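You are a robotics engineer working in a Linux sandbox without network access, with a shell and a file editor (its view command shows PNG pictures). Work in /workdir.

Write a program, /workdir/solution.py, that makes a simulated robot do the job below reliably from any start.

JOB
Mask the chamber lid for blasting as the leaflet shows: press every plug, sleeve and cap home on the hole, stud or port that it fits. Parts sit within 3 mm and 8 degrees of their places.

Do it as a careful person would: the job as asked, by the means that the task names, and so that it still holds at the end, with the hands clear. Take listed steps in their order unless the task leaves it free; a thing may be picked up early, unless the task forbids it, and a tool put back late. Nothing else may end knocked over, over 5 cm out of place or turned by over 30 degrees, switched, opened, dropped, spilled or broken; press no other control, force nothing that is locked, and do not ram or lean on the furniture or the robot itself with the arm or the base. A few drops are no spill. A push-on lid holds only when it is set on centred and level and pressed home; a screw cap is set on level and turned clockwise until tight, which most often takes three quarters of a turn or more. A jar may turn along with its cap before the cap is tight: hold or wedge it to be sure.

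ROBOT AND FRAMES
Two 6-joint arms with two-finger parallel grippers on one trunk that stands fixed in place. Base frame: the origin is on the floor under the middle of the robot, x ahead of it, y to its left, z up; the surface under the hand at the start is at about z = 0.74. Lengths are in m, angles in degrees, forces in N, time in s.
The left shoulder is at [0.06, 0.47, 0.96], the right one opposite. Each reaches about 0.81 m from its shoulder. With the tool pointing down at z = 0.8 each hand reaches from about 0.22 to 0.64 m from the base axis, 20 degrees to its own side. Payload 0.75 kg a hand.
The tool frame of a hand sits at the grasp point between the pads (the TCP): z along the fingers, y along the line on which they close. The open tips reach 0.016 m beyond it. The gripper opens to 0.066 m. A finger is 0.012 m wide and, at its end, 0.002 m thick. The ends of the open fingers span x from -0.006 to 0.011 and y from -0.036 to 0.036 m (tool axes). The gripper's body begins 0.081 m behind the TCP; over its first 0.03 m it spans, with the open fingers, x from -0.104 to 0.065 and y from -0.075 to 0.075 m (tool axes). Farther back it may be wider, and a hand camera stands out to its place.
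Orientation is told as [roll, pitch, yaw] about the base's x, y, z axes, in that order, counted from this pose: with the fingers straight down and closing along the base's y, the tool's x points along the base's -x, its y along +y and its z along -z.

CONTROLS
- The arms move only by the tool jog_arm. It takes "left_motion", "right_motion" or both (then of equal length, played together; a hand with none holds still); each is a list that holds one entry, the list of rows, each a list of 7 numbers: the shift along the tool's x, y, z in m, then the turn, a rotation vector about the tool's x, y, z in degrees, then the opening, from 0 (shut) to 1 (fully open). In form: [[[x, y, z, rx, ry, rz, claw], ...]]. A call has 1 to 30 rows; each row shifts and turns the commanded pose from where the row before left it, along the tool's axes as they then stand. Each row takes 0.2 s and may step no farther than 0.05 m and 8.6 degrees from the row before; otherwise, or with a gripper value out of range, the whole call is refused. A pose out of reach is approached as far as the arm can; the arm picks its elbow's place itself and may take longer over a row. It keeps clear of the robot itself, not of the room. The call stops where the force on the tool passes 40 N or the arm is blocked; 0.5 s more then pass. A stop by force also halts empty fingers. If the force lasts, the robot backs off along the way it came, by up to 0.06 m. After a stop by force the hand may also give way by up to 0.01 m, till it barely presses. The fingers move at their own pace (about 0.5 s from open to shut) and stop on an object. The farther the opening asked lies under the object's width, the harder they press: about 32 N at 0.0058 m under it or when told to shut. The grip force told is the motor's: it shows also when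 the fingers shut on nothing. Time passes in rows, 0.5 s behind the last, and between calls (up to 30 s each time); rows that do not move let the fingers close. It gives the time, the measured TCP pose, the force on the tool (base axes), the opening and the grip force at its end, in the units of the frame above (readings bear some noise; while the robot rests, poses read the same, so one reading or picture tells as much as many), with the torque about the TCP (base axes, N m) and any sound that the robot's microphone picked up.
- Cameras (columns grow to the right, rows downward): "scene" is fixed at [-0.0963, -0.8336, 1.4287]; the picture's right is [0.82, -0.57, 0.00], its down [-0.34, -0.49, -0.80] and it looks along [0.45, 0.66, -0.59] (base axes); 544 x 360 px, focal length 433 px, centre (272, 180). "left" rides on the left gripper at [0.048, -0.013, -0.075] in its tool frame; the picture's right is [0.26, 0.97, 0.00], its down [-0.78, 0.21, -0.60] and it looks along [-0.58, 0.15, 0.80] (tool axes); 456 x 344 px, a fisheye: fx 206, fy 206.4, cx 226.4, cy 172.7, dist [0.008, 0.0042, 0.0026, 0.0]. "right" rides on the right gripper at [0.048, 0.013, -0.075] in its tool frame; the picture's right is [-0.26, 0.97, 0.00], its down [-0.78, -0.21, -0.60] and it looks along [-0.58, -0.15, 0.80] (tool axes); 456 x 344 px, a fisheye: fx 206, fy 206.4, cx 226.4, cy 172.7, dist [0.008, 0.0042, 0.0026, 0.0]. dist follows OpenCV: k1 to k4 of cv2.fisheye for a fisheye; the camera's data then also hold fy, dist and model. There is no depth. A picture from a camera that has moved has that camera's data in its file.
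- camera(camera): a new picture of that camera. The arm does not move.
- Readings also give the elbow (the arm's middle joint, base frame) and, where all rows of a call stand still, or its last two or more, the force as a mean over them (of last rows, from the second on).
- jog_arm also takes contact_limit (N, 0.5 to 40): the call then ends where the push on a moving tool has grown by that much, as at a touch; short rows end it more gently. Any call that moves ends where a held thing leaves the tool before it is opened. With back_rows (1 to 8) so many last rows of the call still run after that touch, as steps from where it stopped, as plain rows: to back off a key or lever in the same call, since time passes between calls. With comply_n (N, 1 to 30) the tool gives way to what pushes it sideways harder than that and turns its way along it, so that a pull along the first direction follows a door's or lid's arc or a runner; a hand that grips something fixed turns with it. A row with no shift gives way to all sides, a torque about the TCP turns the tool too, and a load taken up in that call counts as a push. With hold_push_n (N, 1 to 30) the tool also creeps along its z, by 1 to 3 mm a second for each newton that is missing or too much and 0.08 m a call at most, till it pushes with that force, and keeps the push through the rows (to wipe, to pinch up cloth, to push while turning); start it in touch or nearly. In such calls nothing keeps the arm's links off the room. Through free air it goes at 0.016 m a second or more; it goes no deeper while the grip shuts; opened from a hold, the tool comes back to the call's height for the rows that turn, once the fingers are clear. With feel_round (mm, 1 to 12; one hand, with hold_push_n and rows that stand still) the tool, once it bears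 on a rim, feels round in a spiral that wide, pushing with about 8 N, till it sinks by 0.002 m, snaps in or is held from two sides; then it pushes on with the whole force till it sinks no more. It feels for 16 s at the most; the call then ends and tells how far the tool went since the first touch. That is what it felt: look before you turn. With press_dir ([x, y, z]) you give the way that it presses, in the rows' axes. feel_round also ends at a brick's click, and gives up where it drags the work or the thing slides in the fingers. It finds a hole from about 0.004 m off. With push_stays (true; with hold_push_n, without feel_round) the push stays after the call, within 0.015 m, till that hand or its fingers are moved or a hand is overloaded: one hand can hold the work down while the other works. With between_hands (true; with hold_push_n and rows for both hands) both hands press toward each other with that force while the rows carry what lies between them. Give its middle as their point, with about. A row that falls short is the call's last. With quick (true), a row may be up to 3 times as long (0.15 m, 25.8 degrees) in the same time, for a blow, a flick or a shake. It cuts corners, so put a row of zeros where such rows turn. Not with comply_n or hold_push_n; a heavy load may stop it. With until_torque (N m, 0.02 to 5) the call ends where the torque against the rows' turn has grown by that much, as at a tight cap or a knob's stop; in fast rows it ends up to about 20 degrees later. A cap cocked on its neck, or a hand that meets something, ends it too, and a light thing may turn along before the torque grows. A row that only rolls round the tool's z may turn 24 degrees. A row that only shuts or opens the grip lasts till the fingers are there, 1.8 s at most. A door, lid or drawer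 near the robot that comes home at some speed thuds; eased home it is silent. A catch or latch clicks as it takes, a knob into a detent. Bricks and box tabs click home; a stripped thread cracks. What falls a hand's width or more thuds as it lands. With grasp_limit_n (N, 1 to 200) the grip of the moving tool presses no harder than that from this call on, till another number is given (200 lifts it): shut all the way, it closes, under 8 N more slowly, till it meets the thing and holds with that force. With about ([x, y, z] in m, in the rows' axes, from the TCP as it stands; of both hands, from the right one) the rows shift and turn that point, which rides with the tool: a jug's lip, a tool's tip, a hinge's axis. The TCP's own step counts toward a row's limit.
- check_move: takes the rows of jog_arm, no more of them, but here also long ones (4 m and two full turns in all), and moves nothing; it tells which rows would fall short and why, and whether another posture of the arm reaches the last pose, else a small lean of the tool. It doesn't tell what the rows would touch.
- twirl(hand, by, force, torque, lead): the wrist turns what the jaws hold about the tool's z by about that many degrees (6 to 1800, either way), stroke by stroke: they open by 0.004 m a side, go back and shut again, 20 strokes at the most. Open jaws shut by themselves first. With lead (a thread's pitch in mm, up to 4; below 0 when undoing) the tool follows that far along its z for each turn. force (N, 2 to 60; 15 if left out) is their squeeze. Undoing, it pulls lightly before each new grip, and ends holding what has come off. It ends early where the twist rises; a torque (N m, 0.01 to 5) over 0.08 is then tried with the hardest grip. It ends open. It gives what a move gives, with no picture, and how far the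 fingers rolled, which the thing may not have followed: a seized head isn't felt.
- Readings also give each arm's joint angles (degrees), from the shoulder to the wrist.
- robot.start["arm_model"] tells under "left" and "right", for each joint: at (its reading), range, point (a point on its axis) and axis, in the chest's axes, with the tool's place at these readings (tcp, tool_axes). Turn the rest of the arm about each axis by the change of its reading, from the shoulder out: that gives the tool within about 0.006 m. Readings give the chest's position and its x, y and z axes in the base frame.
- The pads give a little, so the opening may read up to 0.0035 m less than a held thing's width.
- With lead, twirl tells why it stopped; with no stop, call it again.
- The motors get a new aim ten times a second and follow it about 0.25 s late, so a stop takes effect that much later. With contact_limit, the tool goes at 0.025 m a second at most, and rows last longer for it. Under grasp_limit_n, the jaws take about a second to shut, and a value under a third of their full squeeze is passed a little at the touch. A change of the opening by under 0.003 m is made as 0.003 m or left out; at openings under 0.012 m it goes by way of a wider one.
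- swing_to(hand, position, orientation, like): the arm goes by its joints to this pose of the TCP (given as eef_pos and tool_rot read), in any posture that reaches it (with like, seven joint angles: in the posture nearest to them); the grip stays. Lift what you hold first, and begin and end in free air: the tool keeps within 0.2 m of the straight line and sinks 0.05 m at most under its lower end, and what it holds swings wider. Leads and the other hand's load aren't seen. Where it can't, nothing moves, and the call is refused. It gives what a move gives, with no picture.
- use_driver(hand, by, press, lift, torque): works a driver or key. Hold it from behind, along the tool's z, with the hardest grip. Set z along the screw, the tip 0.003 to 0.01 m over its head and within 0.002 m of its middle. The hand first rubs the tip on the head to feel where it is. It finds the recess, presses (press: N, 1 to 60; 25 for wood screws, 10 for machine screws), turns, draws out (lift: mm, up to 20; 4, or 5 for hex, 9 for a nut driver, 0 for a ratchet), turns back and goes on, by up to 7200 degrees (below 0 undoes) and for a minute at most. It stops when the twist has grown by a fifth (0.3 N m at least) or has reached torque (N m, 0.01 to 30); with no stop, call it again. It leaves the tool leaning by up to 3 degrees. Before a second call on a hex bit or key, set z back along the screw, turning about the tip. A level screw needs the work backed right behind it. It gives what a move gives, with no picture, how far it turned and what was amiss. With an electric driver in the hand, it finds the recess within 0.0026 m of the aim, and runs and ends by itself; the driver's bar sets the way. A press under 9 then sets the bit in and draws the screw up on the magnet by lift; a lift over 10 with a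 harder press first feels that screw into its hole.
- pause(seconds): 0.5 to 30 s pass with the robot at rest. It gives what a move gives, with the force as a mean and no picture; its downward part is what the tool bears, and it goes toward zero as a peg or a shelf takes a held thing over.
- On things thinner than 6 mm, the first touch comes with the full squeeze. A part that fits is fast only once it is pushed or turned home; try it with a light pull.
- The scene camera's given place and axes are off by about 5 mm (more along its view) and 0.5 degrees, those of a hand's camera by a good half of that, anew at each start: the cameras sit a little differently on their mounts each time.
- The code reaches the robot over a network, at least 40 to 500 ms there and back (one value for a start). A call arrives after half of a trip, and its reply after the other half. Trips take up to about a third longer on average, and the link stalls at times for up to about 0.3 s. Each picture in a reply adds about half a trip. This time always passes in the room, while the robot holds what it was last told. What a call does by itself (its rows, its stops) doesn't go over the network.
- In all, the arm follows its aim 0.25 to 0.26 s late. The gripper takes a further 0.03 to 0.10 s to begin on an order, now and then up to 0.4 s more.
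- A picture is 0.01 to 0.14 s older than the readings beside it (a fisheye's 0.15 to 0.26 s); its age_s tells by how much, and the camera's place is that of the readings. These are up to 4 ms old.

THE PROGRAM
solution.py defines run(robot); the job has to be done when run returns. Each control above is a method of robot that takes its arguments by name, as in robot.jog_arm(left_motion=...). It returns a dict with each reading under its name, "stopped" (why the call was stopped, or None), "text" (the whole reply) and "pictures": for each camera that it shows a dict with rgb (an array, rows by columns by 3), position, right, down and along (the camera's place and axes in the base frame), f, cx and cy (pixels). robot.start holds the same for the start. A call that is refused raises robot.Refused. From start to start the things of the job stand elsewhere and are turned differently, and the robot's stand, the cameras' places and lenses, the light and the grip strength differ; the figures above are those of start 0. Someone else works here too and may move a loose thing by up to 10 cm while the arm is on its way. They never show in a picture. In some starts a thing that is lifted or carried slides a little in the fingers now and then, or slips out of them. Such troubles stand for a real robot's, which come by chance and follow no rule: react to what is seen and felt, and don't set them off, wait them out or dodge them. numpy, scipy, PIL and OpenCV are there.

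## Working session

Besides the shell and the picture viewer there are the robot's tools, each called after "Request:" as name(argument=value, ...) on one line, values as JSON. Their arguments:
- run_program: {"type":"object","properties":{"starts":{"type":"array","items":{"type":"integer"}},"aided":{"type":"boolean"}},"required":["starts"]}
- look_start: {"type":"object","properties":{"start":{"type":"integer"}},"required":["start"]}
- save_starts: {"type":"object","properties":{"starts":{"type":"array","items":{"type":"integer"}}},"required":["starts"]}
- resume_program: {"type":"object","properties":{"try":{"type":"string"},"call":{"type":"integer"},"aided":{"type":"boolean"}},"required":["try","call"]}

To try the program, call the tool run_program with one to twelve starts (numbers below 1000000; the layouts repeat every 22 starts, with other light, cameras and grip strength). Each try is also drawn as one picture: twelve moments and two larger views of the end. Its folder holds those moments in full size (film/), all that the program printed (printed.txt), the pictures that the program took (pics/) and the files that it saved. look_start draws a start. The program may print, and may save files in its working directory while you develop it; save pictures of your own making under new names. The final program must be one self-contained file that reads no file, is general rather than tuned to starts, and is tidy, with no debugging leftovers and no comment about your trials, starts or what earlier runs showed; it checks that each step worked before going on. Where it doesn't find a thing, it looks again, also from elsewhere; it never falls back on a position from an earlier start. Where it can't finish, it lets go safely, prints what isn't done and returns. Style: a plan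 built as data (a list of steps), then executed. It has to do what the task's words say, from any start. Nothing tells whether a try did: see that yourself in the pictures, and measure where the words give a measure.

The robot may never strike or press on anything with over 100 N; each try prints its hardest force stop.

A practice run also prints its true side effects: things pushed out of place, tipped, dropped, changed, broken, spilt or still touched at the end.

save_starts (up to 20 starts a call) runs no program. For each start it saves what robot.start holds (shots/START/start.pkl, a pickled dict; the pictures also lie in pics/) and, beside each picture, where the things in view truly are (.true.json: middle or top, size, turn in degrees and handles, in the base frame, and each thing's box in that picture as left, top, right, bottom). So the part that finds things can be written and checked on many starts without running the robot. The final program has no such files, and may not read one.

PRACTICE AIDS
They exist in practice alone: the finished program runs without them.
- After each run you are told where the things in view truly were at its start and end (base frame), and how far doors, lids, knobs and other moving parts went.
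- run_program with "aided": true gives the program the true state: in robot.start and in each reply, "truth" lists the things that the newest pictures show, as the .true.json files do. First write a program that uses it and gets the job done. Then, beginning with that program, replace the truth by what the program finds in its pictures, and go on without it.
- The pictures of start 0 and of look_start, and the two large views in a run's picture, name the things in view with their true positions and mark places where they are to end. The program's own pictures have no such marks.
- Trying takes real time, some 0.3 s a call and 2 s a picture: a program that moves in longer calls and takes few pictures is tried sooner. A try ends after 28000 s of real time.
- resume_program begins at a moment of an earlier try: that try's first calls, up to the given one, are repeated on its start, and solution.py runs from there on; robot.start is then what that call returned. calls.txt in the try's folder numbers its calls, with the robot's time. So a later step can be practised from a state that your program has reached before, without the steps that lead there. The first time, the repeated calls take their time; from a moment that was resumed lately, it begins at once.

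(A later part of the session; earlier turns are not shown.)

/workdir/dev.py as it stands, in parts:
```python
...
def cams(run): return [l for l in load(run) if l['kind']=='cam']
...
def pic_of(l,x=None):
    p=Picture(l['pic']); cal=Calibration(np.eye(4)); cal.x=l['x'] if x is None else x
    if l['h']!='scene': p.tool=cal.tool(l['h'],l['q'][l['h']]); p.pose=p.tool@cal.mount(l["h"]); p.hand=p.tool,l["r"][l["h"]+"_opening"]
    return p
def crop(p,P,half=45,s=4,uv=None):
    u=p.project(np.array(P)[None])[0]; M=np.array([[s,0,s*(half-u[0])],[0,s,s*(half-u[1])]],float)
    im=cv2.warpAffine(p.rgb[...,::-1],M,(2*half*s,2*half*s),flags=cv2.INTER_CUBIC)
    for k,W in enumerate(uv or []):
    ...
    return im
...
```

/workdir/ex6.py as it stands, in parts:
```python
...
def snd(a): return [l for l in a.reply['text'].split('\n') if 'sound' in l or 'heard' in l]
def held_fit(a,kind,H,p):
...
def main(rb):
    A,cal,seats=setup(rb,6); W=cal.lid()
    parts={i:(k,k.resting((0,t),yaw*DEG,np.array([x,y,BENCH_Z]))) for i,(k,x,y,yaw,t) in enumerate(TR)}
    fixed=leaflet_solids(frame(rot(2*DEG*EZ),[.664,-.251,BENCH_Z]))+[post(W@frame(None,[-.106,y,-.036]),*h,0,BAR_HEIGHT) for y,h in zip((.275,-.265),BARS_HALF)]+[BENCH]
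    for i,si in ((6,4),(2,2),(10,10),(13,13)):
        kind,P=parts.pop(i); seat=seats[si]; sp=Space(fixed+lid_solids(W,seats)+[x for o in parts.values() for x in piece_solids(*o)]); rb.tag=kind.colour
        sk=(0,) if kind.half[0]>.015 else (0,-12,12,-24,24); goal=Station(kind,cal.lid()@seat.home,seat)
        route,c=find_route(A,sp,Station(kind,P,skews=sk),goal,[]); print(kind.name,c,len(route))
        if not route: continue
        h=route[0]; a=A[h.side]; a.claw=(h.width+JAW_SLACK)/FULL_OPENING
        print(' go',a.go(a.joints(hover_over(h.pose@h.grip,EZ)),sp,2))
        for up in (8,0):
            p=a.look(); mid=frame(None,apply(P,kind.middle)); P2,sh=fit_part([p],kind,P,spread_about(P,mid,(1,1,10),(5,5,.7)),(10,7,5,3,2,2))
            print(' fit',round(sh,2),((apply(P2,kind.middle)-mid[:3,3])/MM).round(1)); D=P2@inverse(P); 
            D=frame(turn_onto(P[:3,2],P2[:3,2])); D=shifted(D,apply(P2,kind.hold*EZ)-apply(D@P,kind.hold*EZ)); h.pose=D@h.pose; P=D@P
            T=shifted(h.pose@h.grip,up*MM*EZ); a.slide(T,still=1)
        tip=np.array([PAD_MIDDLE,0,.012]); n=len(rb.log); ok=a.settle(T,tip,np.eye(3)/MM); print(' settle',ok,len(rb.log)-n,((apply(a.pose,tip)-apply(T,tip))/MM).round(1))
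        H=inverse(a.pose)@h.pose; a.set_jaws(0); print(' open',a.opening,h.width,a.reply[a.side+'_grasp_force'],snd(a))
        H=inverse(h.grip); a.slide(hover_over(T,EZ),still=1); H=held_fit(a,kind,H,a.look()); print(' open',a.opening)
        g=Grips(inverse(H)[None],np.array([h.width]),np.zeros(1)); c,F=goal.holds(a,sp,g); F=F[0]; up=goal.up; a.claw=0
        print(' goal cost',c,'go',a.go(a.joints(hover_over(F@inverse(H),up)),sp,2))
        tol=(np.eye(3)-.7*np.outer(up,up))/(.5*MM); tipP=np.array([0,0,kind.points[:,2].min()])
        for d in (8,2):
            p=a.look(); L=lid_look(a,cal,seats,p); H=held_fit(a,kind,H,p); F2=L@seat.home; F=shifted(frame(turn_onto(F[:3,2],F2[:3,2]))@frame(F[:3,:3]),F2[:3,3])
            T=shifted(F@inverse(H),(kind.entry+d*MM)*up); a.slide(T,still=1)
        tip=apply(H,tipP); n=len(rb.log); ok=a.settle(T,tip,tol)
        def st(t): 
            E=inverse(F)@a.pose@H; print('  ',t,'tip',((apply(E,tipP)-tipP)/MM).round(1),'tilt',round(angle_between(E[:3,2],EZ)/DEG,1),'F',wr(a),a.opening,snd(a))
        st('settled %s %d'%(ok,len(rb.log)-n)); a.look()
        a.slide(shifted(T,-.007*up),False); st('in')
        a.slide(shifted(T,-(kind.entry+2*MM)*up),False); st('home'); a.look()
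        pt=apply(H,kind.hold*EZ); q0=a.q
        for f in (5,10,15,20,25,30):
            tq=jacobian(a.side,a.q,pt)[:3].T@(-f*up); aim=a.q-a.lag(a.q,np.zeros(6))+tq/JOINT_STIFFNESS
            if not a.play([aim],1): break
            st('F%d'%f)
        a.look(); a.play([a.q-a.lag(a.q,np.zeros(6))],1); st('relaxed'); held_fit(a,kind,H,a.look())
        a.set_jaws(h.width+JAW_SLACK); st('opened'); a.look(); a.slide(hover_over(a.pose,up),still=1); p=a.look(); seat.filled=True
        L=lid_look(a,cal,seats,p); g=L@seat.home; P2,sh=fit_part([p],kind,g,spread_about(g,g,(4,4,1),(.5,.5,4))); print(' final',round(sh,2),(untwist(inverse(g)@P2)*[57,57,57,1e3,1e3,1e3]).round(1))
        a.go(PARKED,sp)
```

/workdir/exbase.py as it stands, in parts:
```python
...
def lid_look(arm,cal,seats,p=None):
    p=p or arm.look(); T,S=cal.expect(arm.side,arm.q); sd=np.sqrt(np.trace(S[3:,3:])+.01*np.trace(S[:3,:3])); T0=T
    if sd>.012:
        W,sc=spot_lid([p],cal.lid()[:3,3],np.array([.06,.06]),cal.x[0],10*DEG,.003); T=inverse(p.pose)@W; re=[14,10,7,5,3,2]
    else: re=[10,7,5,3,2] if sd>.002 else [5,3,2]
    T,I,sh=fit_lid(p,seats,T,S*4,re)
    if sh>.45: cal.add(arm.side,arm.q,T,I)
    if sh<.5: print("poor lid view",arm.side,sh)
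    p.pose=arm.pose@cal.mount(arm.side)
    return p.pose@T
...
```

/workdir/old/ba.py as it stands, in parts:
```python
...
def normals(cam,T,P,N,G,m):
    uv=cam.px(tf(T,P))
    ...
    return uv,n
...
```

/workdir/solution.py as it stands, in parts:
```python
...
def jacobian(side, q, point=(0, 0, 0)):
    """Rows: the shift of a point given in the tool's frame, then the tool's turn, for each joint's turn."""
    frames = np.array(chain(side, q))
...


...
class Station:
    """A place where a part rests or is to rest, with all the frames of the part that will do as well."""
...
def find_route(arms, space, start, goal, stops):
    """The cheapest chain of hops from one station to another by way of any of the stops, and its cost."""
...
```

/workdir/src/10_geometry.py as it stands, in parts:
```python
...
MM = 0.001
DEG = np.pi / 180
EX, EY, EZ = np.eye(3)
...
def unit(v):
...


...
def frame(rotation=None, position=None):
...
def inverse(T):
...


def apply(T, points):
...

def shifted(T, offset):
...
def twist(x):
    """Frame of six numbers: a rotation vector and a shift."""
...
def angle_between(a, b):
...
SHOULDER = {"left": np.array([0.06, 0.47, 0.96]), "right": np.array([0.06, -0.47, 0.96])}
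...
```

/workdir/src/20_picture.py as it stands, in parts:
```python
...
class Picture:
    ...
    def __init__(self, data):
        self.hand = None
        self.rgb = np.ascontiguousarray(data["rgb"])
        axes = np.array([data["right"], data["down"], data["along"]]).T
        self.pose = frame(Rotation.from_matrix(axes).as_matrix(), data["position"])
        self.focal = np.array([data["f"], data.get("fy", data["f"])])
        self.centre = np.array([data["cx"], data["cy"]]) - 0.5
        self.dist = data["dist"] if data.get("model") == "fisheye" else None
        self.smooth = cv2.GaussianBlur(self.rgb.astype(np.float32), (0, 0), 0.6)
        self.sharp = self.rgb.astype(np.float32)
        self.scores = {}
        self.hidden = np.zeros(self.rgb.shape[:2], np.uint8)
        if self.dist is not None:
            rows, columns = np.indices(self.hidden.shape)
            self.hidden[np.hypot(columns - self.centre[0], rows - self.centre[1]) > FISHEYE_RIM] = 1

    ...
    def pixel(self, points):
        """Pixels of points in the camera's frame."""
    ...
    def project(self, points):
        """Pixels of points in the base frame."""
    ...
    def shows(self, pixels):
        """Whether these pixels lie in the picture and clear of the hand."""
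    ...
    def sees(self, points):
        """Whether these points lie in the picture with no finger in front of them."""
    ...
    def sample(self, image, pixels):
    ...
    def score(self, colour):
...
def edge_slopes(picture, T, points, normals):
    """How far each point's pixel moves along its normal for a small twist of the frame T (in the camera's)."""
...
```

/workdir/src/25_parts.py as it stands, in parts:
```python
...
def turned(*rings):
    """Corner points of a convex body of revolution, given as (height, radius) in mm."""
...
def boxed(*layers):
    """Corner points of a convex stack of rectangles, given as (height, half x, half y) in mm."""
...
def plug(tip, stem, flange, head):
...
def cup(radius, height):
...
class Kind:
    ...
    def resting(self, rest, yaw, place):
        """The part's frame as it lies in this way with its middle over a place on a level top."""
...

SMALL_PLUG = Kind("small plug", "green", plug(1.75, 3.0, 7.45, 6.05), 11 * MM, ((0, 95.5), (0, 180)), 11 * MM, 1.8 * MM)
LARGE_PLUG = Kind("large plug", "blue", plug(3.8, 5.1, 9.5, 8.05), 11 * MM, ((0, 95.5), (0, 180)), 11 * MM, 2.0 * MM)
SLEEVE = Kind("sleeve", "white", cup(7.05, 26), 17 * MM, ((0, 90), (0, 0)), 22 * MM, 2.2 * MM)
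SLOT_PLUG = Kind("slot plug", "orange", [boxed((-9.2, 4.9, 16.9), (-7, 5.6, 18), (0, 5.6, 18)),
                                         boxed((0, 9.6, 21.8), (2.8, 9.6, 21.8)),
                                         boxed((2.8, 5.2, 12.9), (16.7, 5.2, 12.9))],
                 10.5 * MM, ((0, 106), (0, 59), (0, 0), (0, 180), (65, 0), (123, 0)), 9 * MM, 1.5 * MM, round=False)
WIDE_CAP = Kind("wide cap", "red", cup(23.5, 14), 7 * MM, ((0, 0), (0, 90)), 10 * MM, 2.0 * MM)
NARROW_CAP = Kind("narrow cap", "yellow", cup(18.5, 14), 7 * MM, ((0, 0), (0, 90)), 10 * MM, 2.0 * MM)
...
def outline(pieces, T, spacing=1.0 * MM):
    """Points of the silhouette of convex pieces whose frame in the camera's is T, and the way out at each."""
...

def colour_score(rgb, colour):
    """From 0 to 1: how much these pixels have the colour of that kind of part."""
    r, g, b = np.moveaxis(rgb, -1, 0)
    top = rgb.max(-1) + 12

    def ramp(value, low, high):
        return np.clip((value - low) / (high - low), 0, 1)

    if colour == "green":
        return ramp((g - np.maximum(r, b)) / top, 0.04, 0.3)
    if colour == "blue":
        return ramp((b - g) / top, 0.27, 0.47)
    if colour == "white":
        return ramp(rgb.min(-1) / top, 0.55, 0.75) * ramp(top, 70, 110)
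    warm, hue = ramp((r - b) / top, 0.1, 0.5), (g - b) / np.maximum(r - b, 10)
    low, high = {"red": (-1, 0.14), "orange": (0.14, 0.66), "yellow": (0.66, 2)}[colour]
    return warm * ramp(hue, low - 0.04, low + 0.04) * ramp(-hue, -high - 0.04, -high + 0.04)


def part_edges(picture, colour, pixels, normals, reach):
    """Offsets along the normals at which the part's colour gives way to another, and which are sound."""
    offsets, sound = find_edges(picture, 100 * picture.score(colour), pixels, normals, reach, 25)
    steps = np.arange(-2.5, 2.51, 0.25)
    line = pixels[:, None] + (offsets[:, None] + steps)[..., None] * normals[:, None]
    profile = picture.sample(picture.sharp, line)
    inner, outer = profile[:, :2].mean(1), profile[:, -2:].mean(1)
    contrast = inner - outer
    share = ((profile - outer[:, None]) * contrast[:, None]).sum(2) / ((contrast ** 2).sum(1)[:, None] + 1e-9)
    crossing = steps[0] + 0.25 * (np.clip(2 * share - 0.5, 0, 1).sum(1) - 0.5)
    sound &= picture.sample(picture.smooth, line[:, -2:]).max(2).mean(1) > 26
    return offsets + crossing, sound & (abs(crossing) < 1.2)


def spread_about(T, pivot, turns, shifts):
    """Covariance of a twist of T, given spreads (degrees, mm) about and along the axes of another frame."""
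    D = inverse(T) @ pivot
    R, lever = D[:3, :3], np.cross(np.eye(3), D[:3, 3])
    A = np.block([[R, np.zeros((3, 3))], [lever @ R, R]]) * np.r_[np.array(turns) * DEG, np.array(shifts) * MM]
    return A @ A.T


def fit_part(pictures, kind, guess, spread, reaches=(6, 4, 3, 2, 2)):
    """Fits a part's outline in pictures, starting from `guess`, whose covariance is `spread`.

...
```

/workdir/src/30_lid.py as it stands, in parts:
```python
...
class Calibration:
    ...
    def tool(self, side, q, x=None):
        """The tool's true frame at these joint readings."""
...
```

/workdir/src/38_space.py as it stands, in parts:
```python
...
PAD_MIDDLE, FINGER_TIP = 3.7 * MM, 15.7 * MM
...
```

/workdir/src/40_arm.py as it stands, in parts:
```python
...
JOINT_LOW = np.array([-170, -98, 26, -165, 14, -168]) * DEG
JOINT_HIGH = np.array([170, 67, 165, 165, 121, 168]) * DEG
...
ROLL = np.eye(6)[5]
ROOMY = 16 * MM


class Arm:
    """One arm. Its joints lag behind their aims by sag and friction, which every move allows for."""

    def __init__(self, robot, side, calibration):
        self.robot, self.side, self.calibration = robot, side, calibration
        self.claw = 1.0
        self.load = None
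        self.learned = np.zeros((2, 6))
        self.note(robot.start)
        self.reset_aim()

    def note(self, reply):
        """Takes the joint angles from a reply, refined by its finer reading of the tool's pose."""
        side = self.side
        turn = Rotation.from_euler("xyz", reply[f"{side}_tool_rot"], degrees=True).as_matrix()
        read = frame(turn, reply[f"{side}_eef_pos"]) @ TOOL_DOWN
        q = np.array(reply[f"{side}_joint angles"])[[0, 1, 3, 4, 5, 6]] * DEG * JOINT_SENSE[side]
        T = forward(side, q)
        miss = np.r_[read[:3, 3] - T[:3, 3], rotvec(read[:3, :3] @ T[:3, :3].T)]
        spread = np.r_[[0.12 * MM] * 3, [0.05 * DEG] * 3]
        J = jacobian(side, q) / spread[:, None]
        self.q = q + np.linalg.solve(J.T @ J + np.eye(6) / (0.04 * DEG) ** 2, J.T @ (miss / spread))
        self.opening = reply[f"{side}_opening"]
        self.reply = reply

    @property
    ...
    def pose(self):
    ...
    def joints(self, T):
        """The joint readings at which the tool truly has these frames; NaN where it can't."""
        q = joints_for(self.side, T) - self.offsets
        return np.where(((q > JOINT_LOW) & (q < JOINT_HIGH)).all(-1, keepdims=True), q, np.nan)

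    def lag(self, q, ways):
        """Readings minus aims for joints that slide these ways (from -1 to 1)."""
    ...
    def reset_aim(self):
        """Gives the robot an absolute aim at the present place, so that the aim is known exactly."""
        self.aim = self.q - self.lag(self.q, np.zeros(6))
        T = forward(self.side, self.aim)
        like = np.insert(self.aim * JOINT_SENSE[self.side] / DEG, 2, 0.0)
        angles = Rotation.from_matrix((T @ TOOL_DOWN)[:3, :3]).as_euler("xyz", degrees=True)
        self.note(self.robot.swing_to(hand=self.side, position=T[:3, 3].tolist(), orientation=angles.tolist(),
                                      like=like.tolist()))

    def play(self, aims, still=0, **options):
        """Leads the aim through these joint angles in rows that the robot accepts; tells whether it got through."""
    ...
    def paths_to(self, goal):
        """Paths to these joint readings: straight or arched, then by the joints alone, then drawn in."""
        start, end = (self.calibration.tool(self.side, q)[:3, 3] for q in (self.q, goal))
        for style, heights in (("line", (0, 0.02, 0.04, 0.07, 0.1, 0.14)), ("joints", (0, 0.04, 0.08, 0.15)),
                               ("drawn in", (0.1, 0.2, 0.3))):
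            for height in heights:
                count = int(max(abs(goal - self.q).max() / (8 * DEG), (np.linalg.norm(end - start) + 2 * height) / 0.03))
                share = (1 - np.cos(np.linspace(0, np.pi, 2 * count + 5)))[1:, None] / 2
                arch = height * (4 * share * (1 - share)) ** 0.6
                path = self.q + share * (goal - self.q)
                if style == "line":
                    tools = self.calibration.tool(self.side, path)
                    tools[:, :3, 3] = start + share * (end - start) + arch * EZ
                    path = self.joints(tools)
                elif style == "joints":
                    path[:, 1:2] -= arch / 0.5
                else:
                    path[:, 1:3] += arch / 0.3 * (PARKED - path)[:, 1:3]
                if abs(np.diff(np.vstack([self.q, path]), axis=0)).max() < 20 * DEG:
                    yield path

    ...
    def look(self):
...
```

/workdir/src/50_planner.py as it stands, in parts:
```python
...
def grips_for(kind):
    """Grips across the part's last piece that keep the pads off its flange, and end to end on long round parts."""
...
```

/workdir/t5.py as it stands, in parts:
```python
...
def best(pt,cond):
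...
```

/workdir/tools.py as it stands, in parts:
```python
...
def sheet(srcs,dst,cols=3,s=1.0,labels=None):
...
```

```bash
cd /workdir && python - <<'E'
p='/workdir/src/40_arm.py'; s=open(p).read()
s=s.replace('''ROOMY = 16 * MM

''','''ROOMY = 16 * MM
STAND_CORNER = np.array([0.13, 0.81])
HAND_BALLS = np.array([[0, -30, -70, 102], [0, 30, -70, 102], [-100, 0, -120, 70], [-40, -60, -120, 70],
                       [-40, 60, -120, 70], [0, 0, -200, 102], [0, 0, -20, 88]]) * MM


def clear_of_robot(side, T):
    """Whether the hand keeps the distance from the stand and from its own arm's foot that the robot asks for."""
    balls = HAND_BALLS[:, :3] @ T[..., :3, :3].swapaxes(-1, -2) + T[..., None, :3, 3]
    stand = np.linalg.norm(np.maximum(balls[..., ::2] - STAND_CORNER, 0), axis=-1)
    foot = balls - SHOULDER[side]
    foot[..., 2] = np.maximum(foot[..., 2], 0)
    return (np.minimum(stand, np.linalg.norm(foot, axis=-1) - 0.065) > HAND_BALLS[:, 3]).all(-1)

''')
s=s.replace('''        return np.where(((q > JOINT_LOW) & (q < JOINT_HIGH)).all(-1, keepdims=True), q, np.nan)
''','''        allowed = ((q > JOINT_LOW) & (q < JOINT_HIGH)).all(-1) & clear_of_robot(self.side, T)
        return np.where(allowed[..., None], q, np.nan)
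''')
s=s.replace('''                self.aim = self.q
                return False
        return True
''','''                self.aim = self.q
                return False
            if "out of reach" in self.reply["text"]:
                self.reset_aim()
                return False
        return True
''')
s=s.replace('''                if abs(np.diff(np.vstack([self.q, path]), axis=0)).max() < 20 * DEG:
                    yield path''','''                smooth = abs(np.diff(np.vstack([self.q, path]), axis=0)).max() < 20 * DEG
                if smooth and clear_of_robot(self.side, self.calibration.tool(self.side, path[2:-2])).all():
                    yield path''')
open(p,'w').write(s)
E
cat > t8.py <<'E'
from dev import *
L=cams('runs/017_start14'); k=LARGE_PLUG; ims=[]
p=pic_of(L[14]); best=None
for g,w in zip(grips_for(k).frames,grips_for(k).widths):
    W=p.tool@inverse(g); m=np.zeros(p.hidden.shape,np.uint8)
    for pc in k.pieces: cv2.fillConvexPoly(m,cv2.convexHull(p.project(apply(W,pc)).astype(np.int32)),1)
    sc=((p.score('blue')-.5)*m).sum()
    if best is None or sc>best[0]: best=sc,inverse(g)
H=best[1]
for i in (14,15,16,17,19):
    p=pic_of(L[i]); g=p.tool@H; W,sh=fit_part([p],k,g,spread_about(g,p.tool@frame(None,[PAD_MIDDLE,0,.011]),(2,6,2),(1.5,.4,1.5))); H2=inverse(p.tool)@W
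    print(i,sh,(apply(H2,[[0,0,-.011],[0,0,.011]])/MM).round(2).tolist())
    if i==14: H=H2
    T=inverse(p.pose)@W; P,N=outline(k.pieces,T); uv=p.pixel(apply(T,P)); n=unit(p.pixel(apply(T,P+1e-4*N))-uv); o,ok=part_edges(p,'blue',uv,n,2); ok&=p.sees(apply(W,P))
    p.rgb=(255*(p.rgb/255.)**.5).astype(np.uint8); ims.append(crop(p,W[:3,3],45,3,[uv[~ok],(uv+o[:,None]*n)[ok]]))
    p.rgb=np.dstack([p.score('blue')*255]*3).astype(np.uint8); ims.append(crop(p,W[:3,3],45,3))
sheet(ims[::2]+ims[1::2],'tmp/a.png',5)
E
python t8.py
```

```text
14 0.8363636363636363 [[21.65, -0.04, 26.3], [3.52, -0.07, 13.84]]
15 0.5357142857142857 [[21.07, -0.39, 28.52], [3.03, -0.2, 15.93]]
16 0.5192307692307693 [[21.64, -0.68, 27.15], [3.03, -0.24, 15.42]]
17 0.2777777777777778 [[20.92, -0.03, 27.17], [3.19, 0.01, 14.14]]
19 0.39215686274509803 [[22.33, -0.14, 25.8], [3.57, -0.19, 14.31]]
```

View /workdir/tmp/a.png

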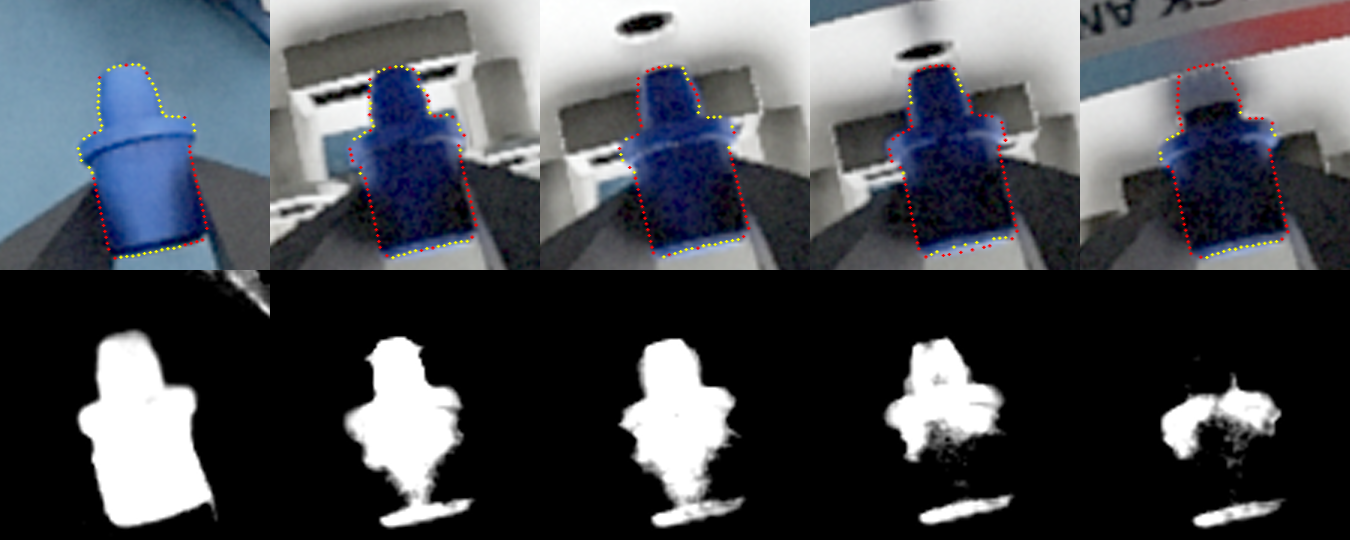

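```bash
cd /workdir && python - <<'E'
p='/workdir/src/25_parts.py'; s=open(p).read()
a=s.index('def part_edges'); b=s.index('def spread_about')
s=s[:a]+'''def part_edges(picture, colour, pixels, normals, reach):
    """Offsets along the normals at which the part gives way to something else, and which are sound."""
    steps = np.arange(-reach - 2.5, reach + 2.51, 0.5)
    line = pixels[:, None] + steps[:, None] * normals[:, None]
    own, tones = picture.sample(picture.score(colour), line), picture.sample(picture.tones, line)
    lit = np.clip((picture.sample(picture.smooth, line).max(2) - 14) / 25, 0, 1)
    own = np.maximum(own, 0.45 * (1 - lit))
    contrast = np.linalg.norm(tones[:, 3:-6] - tones[:, 6:-3], axis=2)
    steps = steps[4:-5] + 0.25
    strength = np.sqrt(contrast) * np.maximum(own[:, :-9] + own[:, 1:-8] - own[:, 8:-1] - own[:, 9:], 0) / 2
    best = (strength * np.exp(-0.25 * (steps / reach) ** 2)).argmax(1)
    offsets, sound = steps[best], strength[np.arange(len(best)), best] > 1.4
    steps = np.arange(-2, 2.01, 0.25)
    for _ in range(2):
        profile = picture.sample(picture.tones, pixels[:, None] + (offsets[:, None] + steps)[..., None] * normals[:, None])
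        inner, outer = profile[:, :2].mean(1), profile[:, -2:].mean(1)
        share = ((profile - outer[:, None]) * (inner - outer)[:, None]).sum(2)
        share /= ((inner - outer) ** 2).sum(1)[:, None] + 1e-9
        crossing = steps[0] + 0.25 * (np.clip(2 * share - 0.5, 0, 1).sum(1) - 0.5)
        offsets = offsets + crossing
    return offsets, sound & (abs(crossing) < 0.4) & picture.shows(pixels + offsets[:, None] * normals)


'''+s[b:]
open(p,'w').write(s)
p='/workdir/src/20_picture.py'; s=open(p).read()
s=s.replace('''        self.sharp = self.rgb.astype(np.float32)
''','''        self.tones = cv2.cvtColor(self.rgb.astype(np.float32), cv2.COLOR_RGB2YCrCb)
''')
open(p,'w').write(s)
E
python t8.py
cat > t9.py <<'E'
from dev import *
L=cams('runs/009_start14')
S=dict(green=(SMALL_PLUG,.272,.107,155,95.5),blue=(LARGE_PLUG,.345,-.132,-119,95.5),sleeve=(SLEEVE,.274,.296,-97,90),slot=(SLOT_PLUG,.27,-.325,-27,106),red=(WIDE_CAP,.319,.039,0,0),yellow=(NARROW_CAP,.286,-.077,0,0))
for n,(k,x,y,yaw,t) in S.items():
    V=[pic_of(l,L[-1]['x']) for l in L if l['tag']==n]; P=k.resting((0,t),yaw*DEG,np.array([x,y,.74]))
    sp=lambda P,z:spread_about(P,frame(None,apply(P,k.middle)),(3,3,10),(5,5,z))
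    P,sh=fit_part(V,k,P,sp(P,3),(12,9,6,4,3,2,2)); R=[]
    for p in V:
        W,s=fit_part([p],k,P,sp(P,5),(3,2,2)); d=(apply(W,k.middle)-apply(P,k.middle))@p.pose[:3,:3]; ray=unit(apply(P,k.middle)-p.pose[:3,3]); d=apply(W,k.middle)-apply(P,k.middle)
        R.append((s,d@ray/MM,np.linalg.norm(d-(d@ray)*ray)/MM,np.linalg.norm(apply(P,k.middle)-p.pose[:3,3])/MM))
    R=np.array(R); print(n,round(sh,2),'share',R[:,0].round(2),'depth',R[:,1].round(1),'lat',R[:,2].round(1),'dist',R[:,3].round())
E
python t9.py
```

```text
14 1.0 [[21.58, -0.05, 26.41], [3.45, -0.11, 13.95]]
15 0.7358490566037735 [[21.53, -0.22, 27.12], [3.03, -0.49, 15.22]]
16 0.7843137254901961 [[21.71, -0.09, 26.94], [3.28, -0.23, 14.93]]
17 0.7358490566037735 [[21.27, -0.39, 27.85], [3.08, -0.39, 15.48]]
19 0.56 [[22.2, -0.15, 25.92], [3.54, -0.24, 14.26]]
green 0.77 share [0.99 0.93 0.88 0.91 0.93 1.   0.97 0.88 0.9 ] depth [ 2.3  2.9  3.7  1.   3.8  2.5  2.2  4.4 -0.6] lat [0.1 0.1 0.5 0.2 0.3 0.3 0.6 0.2 0.1] dist [120. 120. 120. 120. 116. 114. 113. 105. 100.]
blue 0.89 share [1.   0.94 0.88 1.   0.92 0.95 1.   0.86 0.97] depth [1.2 0.5 0.9 0.2 0.6 1.4 1.3 0.2 0.2] lat [0.4 0.4 0.3 0.3 0.6 0.2 0.2 0.  0.1] dist [132. 130. 130. 132. 129. 125. 123. 116. 105.]
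sleeve 0.82 share [0.99 0.95 0.84 0.96 0.99 1.   1.   1.   0.61] depth [-0.5  0.7  0.3 -0.8 -0.8 -0.9 -1.3  0.1  1.3] lat [0.2 0.3 0.2 0.2 0.2 0.2 0.2 0.4 0.5] dist [118. 118. 118. 119. 117. 116. 114. 103. 102.]
slot 0.81 share [0.93 0.98 0.95 0.9  0.93 0.97 0.95 0.88 0.98] depth [ 0.1 -0.4  0.2 -0.2 -0.2  0.3  0.4 -0.9 -0.1] lat [0.3 0.3 0.5 0.5 0.3 0.3 0.1 0.2 0.2] dist [117. 116. 117. 118. 116. 116. 115. 103.  99.]
red 0.91 share [0.99 1.   1.  ] depth [ 0.2 -0.4 -0.9] lat [0.1 0.  0.2] dist [131. 107. 108.]
yellow 0.94 share [0.92 1.   1.  ] depth [-0.4 -0.6  0.3] lat [0.3 0.2 0.1] dist [130. 113. 106.]
```

View /workdir/tmp/a.png

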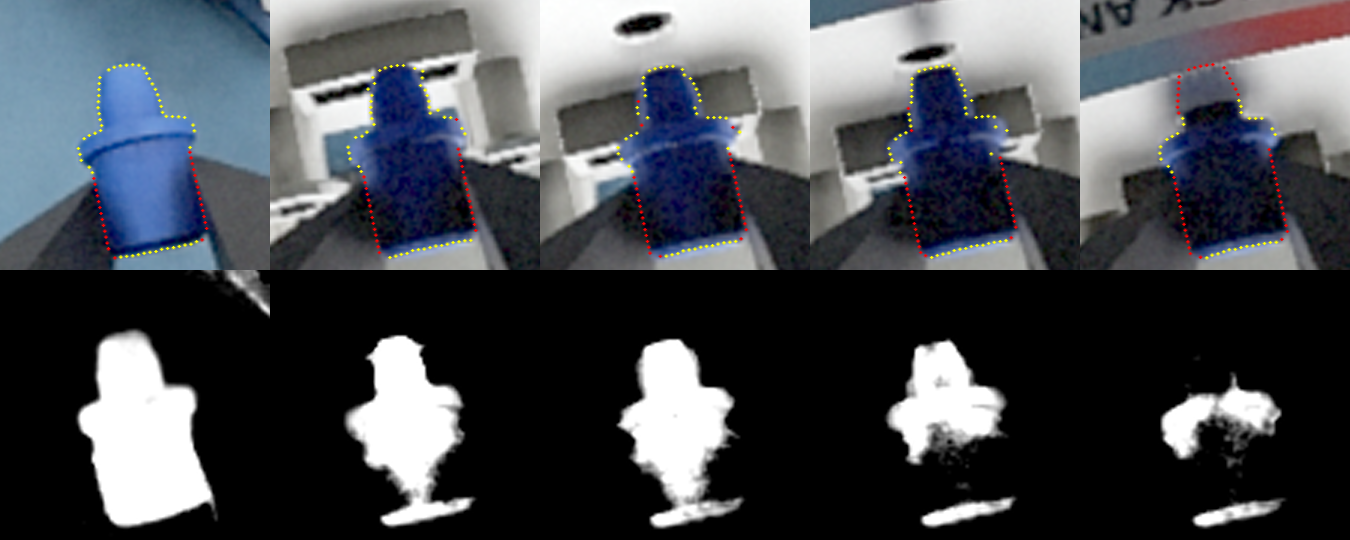

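```bash
cd /workdir && cat > t10.py <<'E'
import dev
from dev import *
from scipy.spatial import cKDTree
L=cams('runs/009_start14')
def plg(m): return [turned((-m[0],m[1]),(-m[2],m[3]),(0,m[3])),turned((0,m[4]),(m[5],m[4])),turned((m[5],m[6]),(m[7]-.7,m[6]),(m[7],m[6]-.7))]
S=dict(green=(SMALL_PLUG,(.272,.107,155,95.5),plg,[11,1.75,6,3,7.5,2.8,6,19]),blue=(LARGE_PLUG,(.345,-.132,-119,95.5),plg,[11,3.8,6,5.1,9.5,2.8,8,19]),
 sleeve=(SLEEVE,(.274,.296,-97,90),lambda m:cup(*m),[7,26]),
 slot=(SLOT_PLUG,(.27,-.325,-27,106),lambda m:[boxed((-m[0],m[1],m[2]),(-m[3],m[4],m[5]),(0,m[4],m[5])),boxed((0,m[6],m[7]),(m[8],m[6],m[7])),boxed((m[8],m[9],m[10]),(m[11],m[9],m[10]))],[9.2,4.9,16.9,7,5.6,18,9.6,21.8,2.8,5.2,12.9,16.7]),
 )
def meas(p,pieces,W,col,reach):
    T=inverse(p.pose)@W; P,N=outline(pieces,T); uv=p.pixel(apply(T,P)); n=unit(p.pixel(apply(T,P+1e-4*N))-uv)
    o,ok=part_edges(p,col,uv,n,reach); ok&=p.sees(apply(W,P)); e=uv+o[:,None]*n
    Y=p.smooth@np.float32([.3,.59,.11]); a,b=p.sample(Y,(e-2*n)[None])[0],p.sample(Y,(e+2*n)[None])[0]; return P,uv,n,o,ok,(a-b)/(a+b+1)
for name,(k,(x,y,yaw,t),mk,m) in S.items():
    V=[pic_of(l,L[-1]['x']) for l in L if l['tag']==name]; m=np.array(m,float); col=k.colour
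    W=k.resting((0,t),yaw*DEG,np.array([x,y,.74])); W,_=fit_part(V,k,W,spread_about(W,frame(None,apply(W,k.middle)),(3,3,10),(5,5,3)),(12,9,6,4,3,2,2)); D=np.zeros((len(V),3)); bl=0
    for reach in (2,2,2,2,2):
        H=np.zeros((7+len(m)+3*len(V),)*2); g=np.zeros(len(H)); R=[]
        for i,p in enumerate(V):
            Wi=shifted(W,D[i]); P,uv,n,o,ok,c=meas(p,mk(m),Wi,col,reach); T=inverse(p.pose)@Wi; o=o-bl*c
            J=np.zeros((ok.sum(),len(H))); J[:,:6]=edge_slopes(p,T,P[ok],n[ok]); J[:,7+len(m)+3*i:][:,:3]=J[:,3:6]@W[:3,:3].T; J[:,6+len(m)]=c[ok]
            for j in range(len(m)):
                m2=m.copy(); m2[j]+=.2; P2,N2=outline(mk(m2),T,.0002); u2=p.pixel(apply(T,P2)); jj=cKDTree(u2).query(uv[ok])[1]; J[:,6+j]=((u2[jj]-uv[ok])*n[ok]).sum(1)/.2
            w=1/(1+(o[ok]/.5)**2)/.3**2; H+=J.T@(J*w[:,None]); g+=J.T@(w*o[ok]); R.append(o[ok])
        pr=np.r_[[1/.3**2]*3,[1/.005**2]*3,[1/.3**2]*len(m),1,[1/.0002**2]*(3*len(V))]; g[7+len(m):]-=D.ravel()/.0002**2
        x=np.linalg.solve(H+np.diag(pr),g); W=W@twist(x[:6]); m+=x[6:6+len(m)]; bl+=x[6+len(m)]; D+=x[7+len(m):].reshape(-1,3)
    print(name,m.round(2),'bloom %.2f'%bl,"tilt",round(angle_between(W[:3,2],EZ)/DEG,1),'low',round(apply(W,np.vstack(mk(m)))[:,2].min(),4),'res',np.median(abs(np.concatenate(R))).round(3))
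E
python t10.py
```

```text
green [10.86  1.76  5.93  2.94  7.42  2.66  6.02 18.45] bloom -0.86 tilt 95.8 low 0.7402 res 0.198
blue [11.04  3.71  6.39  4.98  9.4   2.74  7.95 18.82] bloom -0.34 tilt 95.2 low 0.7405 res 0.109
sleeve [ 6.78 25.78] bloom 1.01 tilt 90.3 low 0.7406 res 0.118
slot [ 9.19  5.09 17.31  8.17  5.08 18.    9.74 21.78  2.54  5.42 12.75 16.58] bloom 0.28 tilt 106.0 low 0.7407 res 0.111
```

```bash
cd /workdir && cat > t8.py <<'E'
from dev import *
L=cams('runs/009_start14'); k=SMALL_PLUG
V=[pic_of(l,L[-1]['x']) for l in L if l['tag']=='green']; W=k.resting((0,95.5),155*DEG,np.array([.272,.107,.74])); W,_=fit_part(V,k,W,spread_about(W,frame(None,apply(W,k.middle)),(3,3,10),(5,5,3)),(12,9,6,4,3,2,2)); ims=[]
for p in V[::2]:
    T=inverse(p.pose)@W; P,N=outline(k.pieces,T); uv=p.pixel(apply(T,P)); n=unit(p.pixel(apply(T,P+1e-4*N))-uv); o,ok=part_edges(p,'green',uv,n,2); ok&=p.sees(apply(W,P))
    ims.append(crop(p,apply(W,k.middle),32,4,[uv,(uv+o[:,None]*n)[ok]])); ims.append(crop(p,apply(W,k.middle),32,4))
sheet(ims[::2]+ims[1::2],'tmp/a.png',5)
E
python t8.py
```

```text
(no output)
```

View /workdir/tmp/a.png

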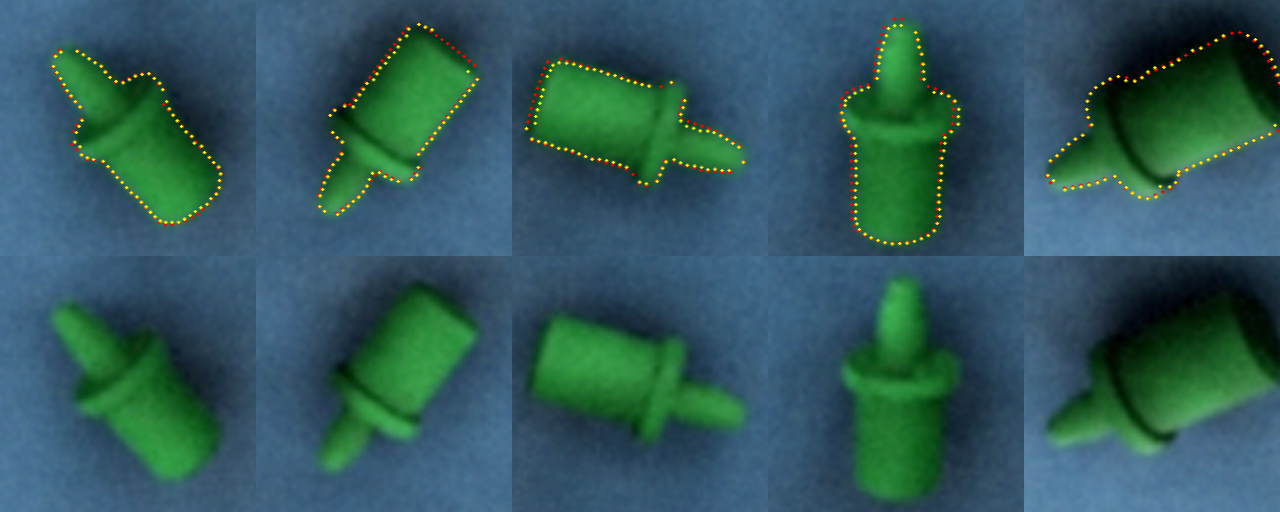

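```bash
cd /workdir && python - <<'E'
p='/workdir/src/25_parts.py'; s=open(p).read()
a=s.index('def part_edges'); b=s.index('def spread_about')
s=s[:a]+'''def part_edges(picture, colour, pixels, normals, reach):
    """Offsets along the normals at which the part gives way to something else, and which are sound."""
    # Most of the part's own tint is taken out, so that its shading does not pass for an edge.
    tint = unit(TINTS[colour])
    unshaded = np.eye(3) - 0.8 * np.outer(tint, tint)
    steps = np.arange(-reach - 2.5, reach + 2.51, 0.5)
    line = pixels[:, None] + steps[:, None] * normals[:, None]
    rgb = picture.sample(picture.smooth, line)
    own = np.maximum(picture.sample(picture.score(colour), line), 0.45 * np.clip((39 - rgb.max(2)) / 25, 0, 1))
    contrast = np.linalg.norm((rgb[:, 3:-6] - rgb[:, 6:-3]) @ unshaded, axis=2)
    strength = np.sqrt(contrast) * np.maximum(own[:, :-9] + own[:, 1:-8] - own[:, 8:-1] - own[:, 9:], 0) / 2
    steps = steps[4:-5] + 0.25
    best = (strength * np.exp(-0.25 * (steps / reach) ** 2)).argmax(1)
    offsets, sound = steps[best], strength[np.arange(len(best)), best] > 1.2
    steps = np.arange(-2, 2.01, 0.25)
    for _ in range(2):
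        line = pixels[:, None] + (offsets[:, None] + steps)[..., None] * normals[:, None]
        profile = picture.sample(picture.sharp, line) @ unshaded
        inner, outer = profile[:, :2].mean(1), profile[:, -2:].mean(1)
        share = ((profile - outer[:, None]) * (inner - outer)[:, None]).sum(2)
        share /= ((inner - outer) ** 2).sum(1)[:, None] + 1e-9
        crossing = steps[0] + 0.25 * (np.clip(2 * share - 0.5, 0, 1).sum(1) - 0.5)
        offsets = offsets + crossing
    return offsets, sound & (abs(crossing) < 0.4) & picture.shows(pixels + offsets[:, None] * normals)


'''+s[b:]
s=s.replace('''def colour_score(rgb''','''TINTS = {"green": (0.25, 1, 0.3), "blue": (0.12, 0.3, 1), "white": (1, 1, 1),
         "red": (1, 0.12, 0.12), "orange": (1, 0.42, 0.1), "yellow": (1, 0.85, 0.15)}


def colour_score(rgb''')
open(p,'w').write(s)
p='/workdir/src/20_picture.py'; s=open(p).read()
s=s.replace('''        self.tones = cv2.cvtColor(self.rgb.astype(np.float32), cv2.COLOR_RGB2YCrCb)
''','''        self.sharp = self.rgb.astype(np.float32)
''')
open(p,'w').write(s)
E
python t10.py; python t9.py | cut -c1-190; python - <<'E'
from dev import *
L=cams('/workdir/runs/009_start14')
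for t,c in (('green',)*2,('blue',)*2,('red',)*2,('yellow',)*2,('slot','orange'),('sleeve','white')):
    v=np.vstack([p.smooth[60:200,150:310][p.score(c)[60:200,150:310]>.95] for p in (pic_of(l) for l in L if l['tag']==t)]); m=np.median(v,0); print(c,(m/m.max()).round(2),m.round())
E
```

```text
green [10.92  1.85  5.93  3.07  7.35  2.97  6.04 19.09] bloom 0.94 tilt 95.7 low 0.7397 res 0.224
blue [10.92  3.92  6.12  5.18  9.59  3.05  8.14 19.31] bloom 0.98 tilt 95.5 low 0.7401 res 0.178
sleeve [ 6.81 25.7 ] bloom 1.15 tilt 90.4 low 0.7406 res 0.125
slot [ 8.92  4.89 17.39  7.15  5.09 17.66  9.   21.71  2.74  4.8  12.78 16.7 ] bloom 1.07 tilt 106.2 low 0.7417 res 0.222
green 0.82 share [0.97 0.96 0.97 0.88 0.91 0.86 0.95 0.93 0.79] depth [ 0.8 -0.5 -1.  -1.8 -2.5 -0.7 -0.1 -0.9  0.8] lat [0.1 0.4 0.2 0.2 0.1 0.2 0.5 0.2 0.2] dist [120. 120. 120. 120. 117. 
blue 0.84 share [0.95 0.95 0.93 1.   0.96 0.93 0.95 0.85 0.95] depth [-1.2 -3.  -1.2 -1.  -2.  -1.1 -0.   1.6  0. ] lat [0.3 0.4 0.3 0.3 0.5 0.2 0.2 0.3 0.2] dist [132. 130. 130. 132. 129. 1
sleeve 0.83 share [0.97 0.96 0.94 0.99 1.   0.97 1.   1.   0.63] depth [-1.6 -0.1 -0.7 -1.3 -1.6 -1.7 -2.  -0.9  1.2] lat [0.2 0.3 0.3 0.2 0.2 0.2 0.1 0.4 0.5] dist [117. 118. 118. 119. 117.
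slot 0.72 share [0.85 0.86 0.88 0.84 0.88 0.87 0.85 0.72 0.89] depth [-1.9 -2.5  1.9  0.9  0.9  1.2 -1.5  0.4 -0.1] lat [0.5 0.3 0.6 0.3 0.3 0.4 0.2 0.2 0.2] dist [118. 116. 117. 118. 116. 1
red 0.95 share [0.99 0.97 0.93] depth [-0.3  0.4 -0.4] lat [0.1 0.  0.2] dist [131. 107. 107.]
yellow 0.89 share [0.96 0.91 0.96] depth [-0.6 -0.9 -0. ] lat [0.2 0.2 0.1] dist [131. 113. 106.]
green [0.3  1.   0.43] [ 34. 116.  50.]
blue [0.15 0.38 1.  ] [ 21.  53. 140.]
red [1.   0.22 0.19] [220.  48.  42.]
yellow [1.   0.88 0.27] [211. 185.  57.]
orange [1.   0.44 0.17] [183.  80.  30.]
white [1.   0.97 0.95] [233. 227. 221.]
```

```bash
cd /workdir && cat > t9.py <<'E'
import dev
from dev import *
src=open('src/25_parts.py').read(); src=src[src.index('def part_edges'):src.index('def spread_about')]
L=cams('runs/009_start14')
SMALL_PLUG.pieces=plug(1.75,3.0,7.5,6.0); LARGE_PLUG.pieces=plug(3.75,5.05,9.5,8.0); SLEEVE.pieces=cup(7,26)
S=dict(green=(SMALL_PLUG,.272,.107,155,95.5),blue=(LARGE_PLUG,.345,-.132,-119,95.5),sleeve=(SLEEVE,.274,.296,-97,90),slot=(SLOT_PLUG,.27,-.325,-27,106))
VV={n:[pic_of(l,L[-1]['x']) for l in L if l['tag']==n] for n in S}
for gam,u,w in ((1,0,2),(2.2,0,2),(2.2,.5,2),(2.2,.8,2),(1.6,.5,2),(1,0,1.5),(2.2,0,1.5),(2.2,.5,1.5),(1.6,.5,1.5)):
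  exec(src.replace('picture.sample(picture.sharp, line) @ unshaded','picture.sample(picture.sharp, line)**%g @ (np.eye(3)-%g*np.outer(unit(tint**%g),unit(tint**%g)))'%(gam,u,gam,gam)).replace('-2, 2.01','-%g, %g+.01'%(w,w)),vars(dev)); out=''
  for n,(k,x,y,yaw,t) in S.items():
    V=VV[n]; P=k.resting((0,t),yaw*DEG,np.array([x,y,.74]))
    sp=lambda P,z:spread_about(P,frame(None,apply(P,k.middle)),(3,3,10),(5,5,z))
    P,sh=fit_part(V,k,P,sp(P,3),(12,9,6,4,3,2,2)); R=[]
    for p in V:
        W,s=fit_part([p],k,P,sp(P,5),(3,2,2)); ray=unit(apply(P,k.middle)-p.pose[:3,3]); d=apply(W,k.middle)-apply(P,k.middle)
        R.append((s,d@ray/MM))
    R=np.array(R); out+=' | %s %.2f %5.1f+-%.1f'%(n,R[:,0].mean(),R[:,1].mean(),R[:,1].std())
  print(gam,u,w,out)
E
python t9.py
```

```text
1 0 2  | green 0.93   0.2+-0.7 | blue 0.86   0.7+-0.6 | sleeve 0.93  -0.6+-0.7 | slot 0.91  -0.1+-0.3
2.2 0 2  | green 0.80   0.3+-1.9 | blue 0.55   0.9+-1.3 | sleeve 0.90   2.1+-0.9 | slot 0.86   1.5+-0.7
2.2 0.5 2  | green 0.90  -1.2+-1.0 | blue 0.64   1.0+-1.5 | sleeve 0.91   2.2+-0.9 | slot 0.86   1.3+-0.6
2.2 0.8 2  | green 0.87  -2.4+-0.8 | blue 0.80   0.3+-0.9 | sleeve 0.91   2.6+-1.0 | slot 0.89   0.9+-0.8
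1.6 0.5 2  | green 0.94  -0.8+-0.7 | blue 0.82   0.6+-0.7 | sleeve 0.93   0.9+-0.7 | slot 0.92   0.7+-0.5
1 0 1.5  | green 0.95  -0.3+-0.8 | blue 0.94  -0.2+-0.5 | sleeve 0.93  -1.1+-0.9 | slot 0.91  -0.1+-0.3
2.2 0 1.5  | green 0.90  -0.2+-1.1 | blue 0.71   0.4+-0.8 | sleeve 0.93   1.4+-0.7 | slot 0.88   1.4+-0.5
2.2 0.5 1.5  | green 0.94  -1.3+-0.9 | blue 0.79   0.3+-0.6 | sleeve 0.93   1.4+-0.8 | slot 0.88   1.2+-0.4
1.6 0.5 1.5  | green 0.95  -1.0+-0.8 | blue 0.91  -0.2+-0.4 | sleeve 0.94   0.3+-0.7 | slot 0.92   0.6+-0.4
```

```bash
cd /workdir && python - <<'E'
p='/workdir/src/25_parts.py'; s=open(p).read()
a=s.index('TINTS ='); b=s.index('def colour_score'); s=s[:a]+s[b:]
a=s.index("    # Most of the part's own tint"); b=s.index('    steps = np.arange(-reach - 2.5'); s=s[:a]+s[b:]
s=s.replace('np.linalg.norm((rgb[:, 3:-6] - rgb[:, 6:-3]) @ unshaded, axis=2)','np.linalg.norm(rgb[:, 3:-6] - rgb[:, 6:-3], axis=2)').replace(' @ unshaded','').replace('np.arange(-2, 2.01, 0.25)','np.arange(-1.5, 1.51, 0.25)').replace('best] > 1.2','best] > 1.4')
s=s.replace('plug(1.75, 3.0, 7.45, 6.05)','plug(1.75, 3.0, 7.5, 6.0)').replace('plug(3.8, 5.1, 9.5, 8.05)','plug(3.75, 5.05, 9.5, 8.0)').replace('cup(7.05, 26)','cup(7.1, 26.1)')
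s=s.replace('((0, 0), (0, 90)), 10 * MM','((0, 0), (0, 90)), 7.5 * MM')
open(p,'w').write(s)
p='/workdir/src/40_arm.py'; s=open(p).read()
s=s.replace('''        self.opening = reply[f"{side}_opening"]
''','''        self.opening = reply[f"{side}_opening"]
        self.torques = jacobian(side, self.q).T @ np.r_[reply[f"{side}_ft_force"], reply[f"{side}_moment"]]
''')
open(p,'w').write(s)
p='/workdir/ex6.py'; s=open(p).read()
s=s.replace('((6,4),(2,2),(10,10),(13,13))','((6,4),(2,2),(8,7),(9,9),(10,10))')
a=s.index("        for f in (5,10"); b=s.index("        a.look(); a.play([a.q-a.lag")
s=s[:a]+'''        K=np.array([60,245,245,40,100,30.]); u0=a.lag(a.q,np.zeros(6))
        for f in (8,12,16,20,24,28,31,34):
            tq=jacobian(a.side,a.q,pt)[:3].T@(f*up); aim=a.aim+(a.torques-tq)/K*.8
            if not a.play([aim+DEG*ROLL,aim],1): break
            st('F%d'%f)
            if snd(a): break
'''+s[b:]
s=s.replace("            p=a.look(); L=lid_look(a,cal,seats,p); H=held_fit(a,kind,H,p);","            p=a.look(); L=lid_look(a,cal,seats,p); held_fit(a,kind,H,p);")
s=s.replace("        route,c=find_route(A,sp,Station(kind,P,skews=sk),goal,[]); print(kind.name,c,len(route))\n        if not route: continue","        route,c=find_route(A,sp,Station(kind,P,skews=sk),goal,[]); print(kind.name,c,len(route))\n        if not route: parts[i]=kind,P; continue")
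s=s.replace("((6,4),(2,2),(8,7),(9,9),(10,10))","((6,4),(0,2),(1,0),(8,7),(7,8),(9,9),(10,10))")
open(p,'w').write(s)
E
sed -i 's/if sh<.5: print/if sh<.3: print/; s/if sh>.45: cal/if sh>.35: cal/' exbase.py
cat src/*.py exbase.py ex6.py > solution.py
```

```text
(no output)
```

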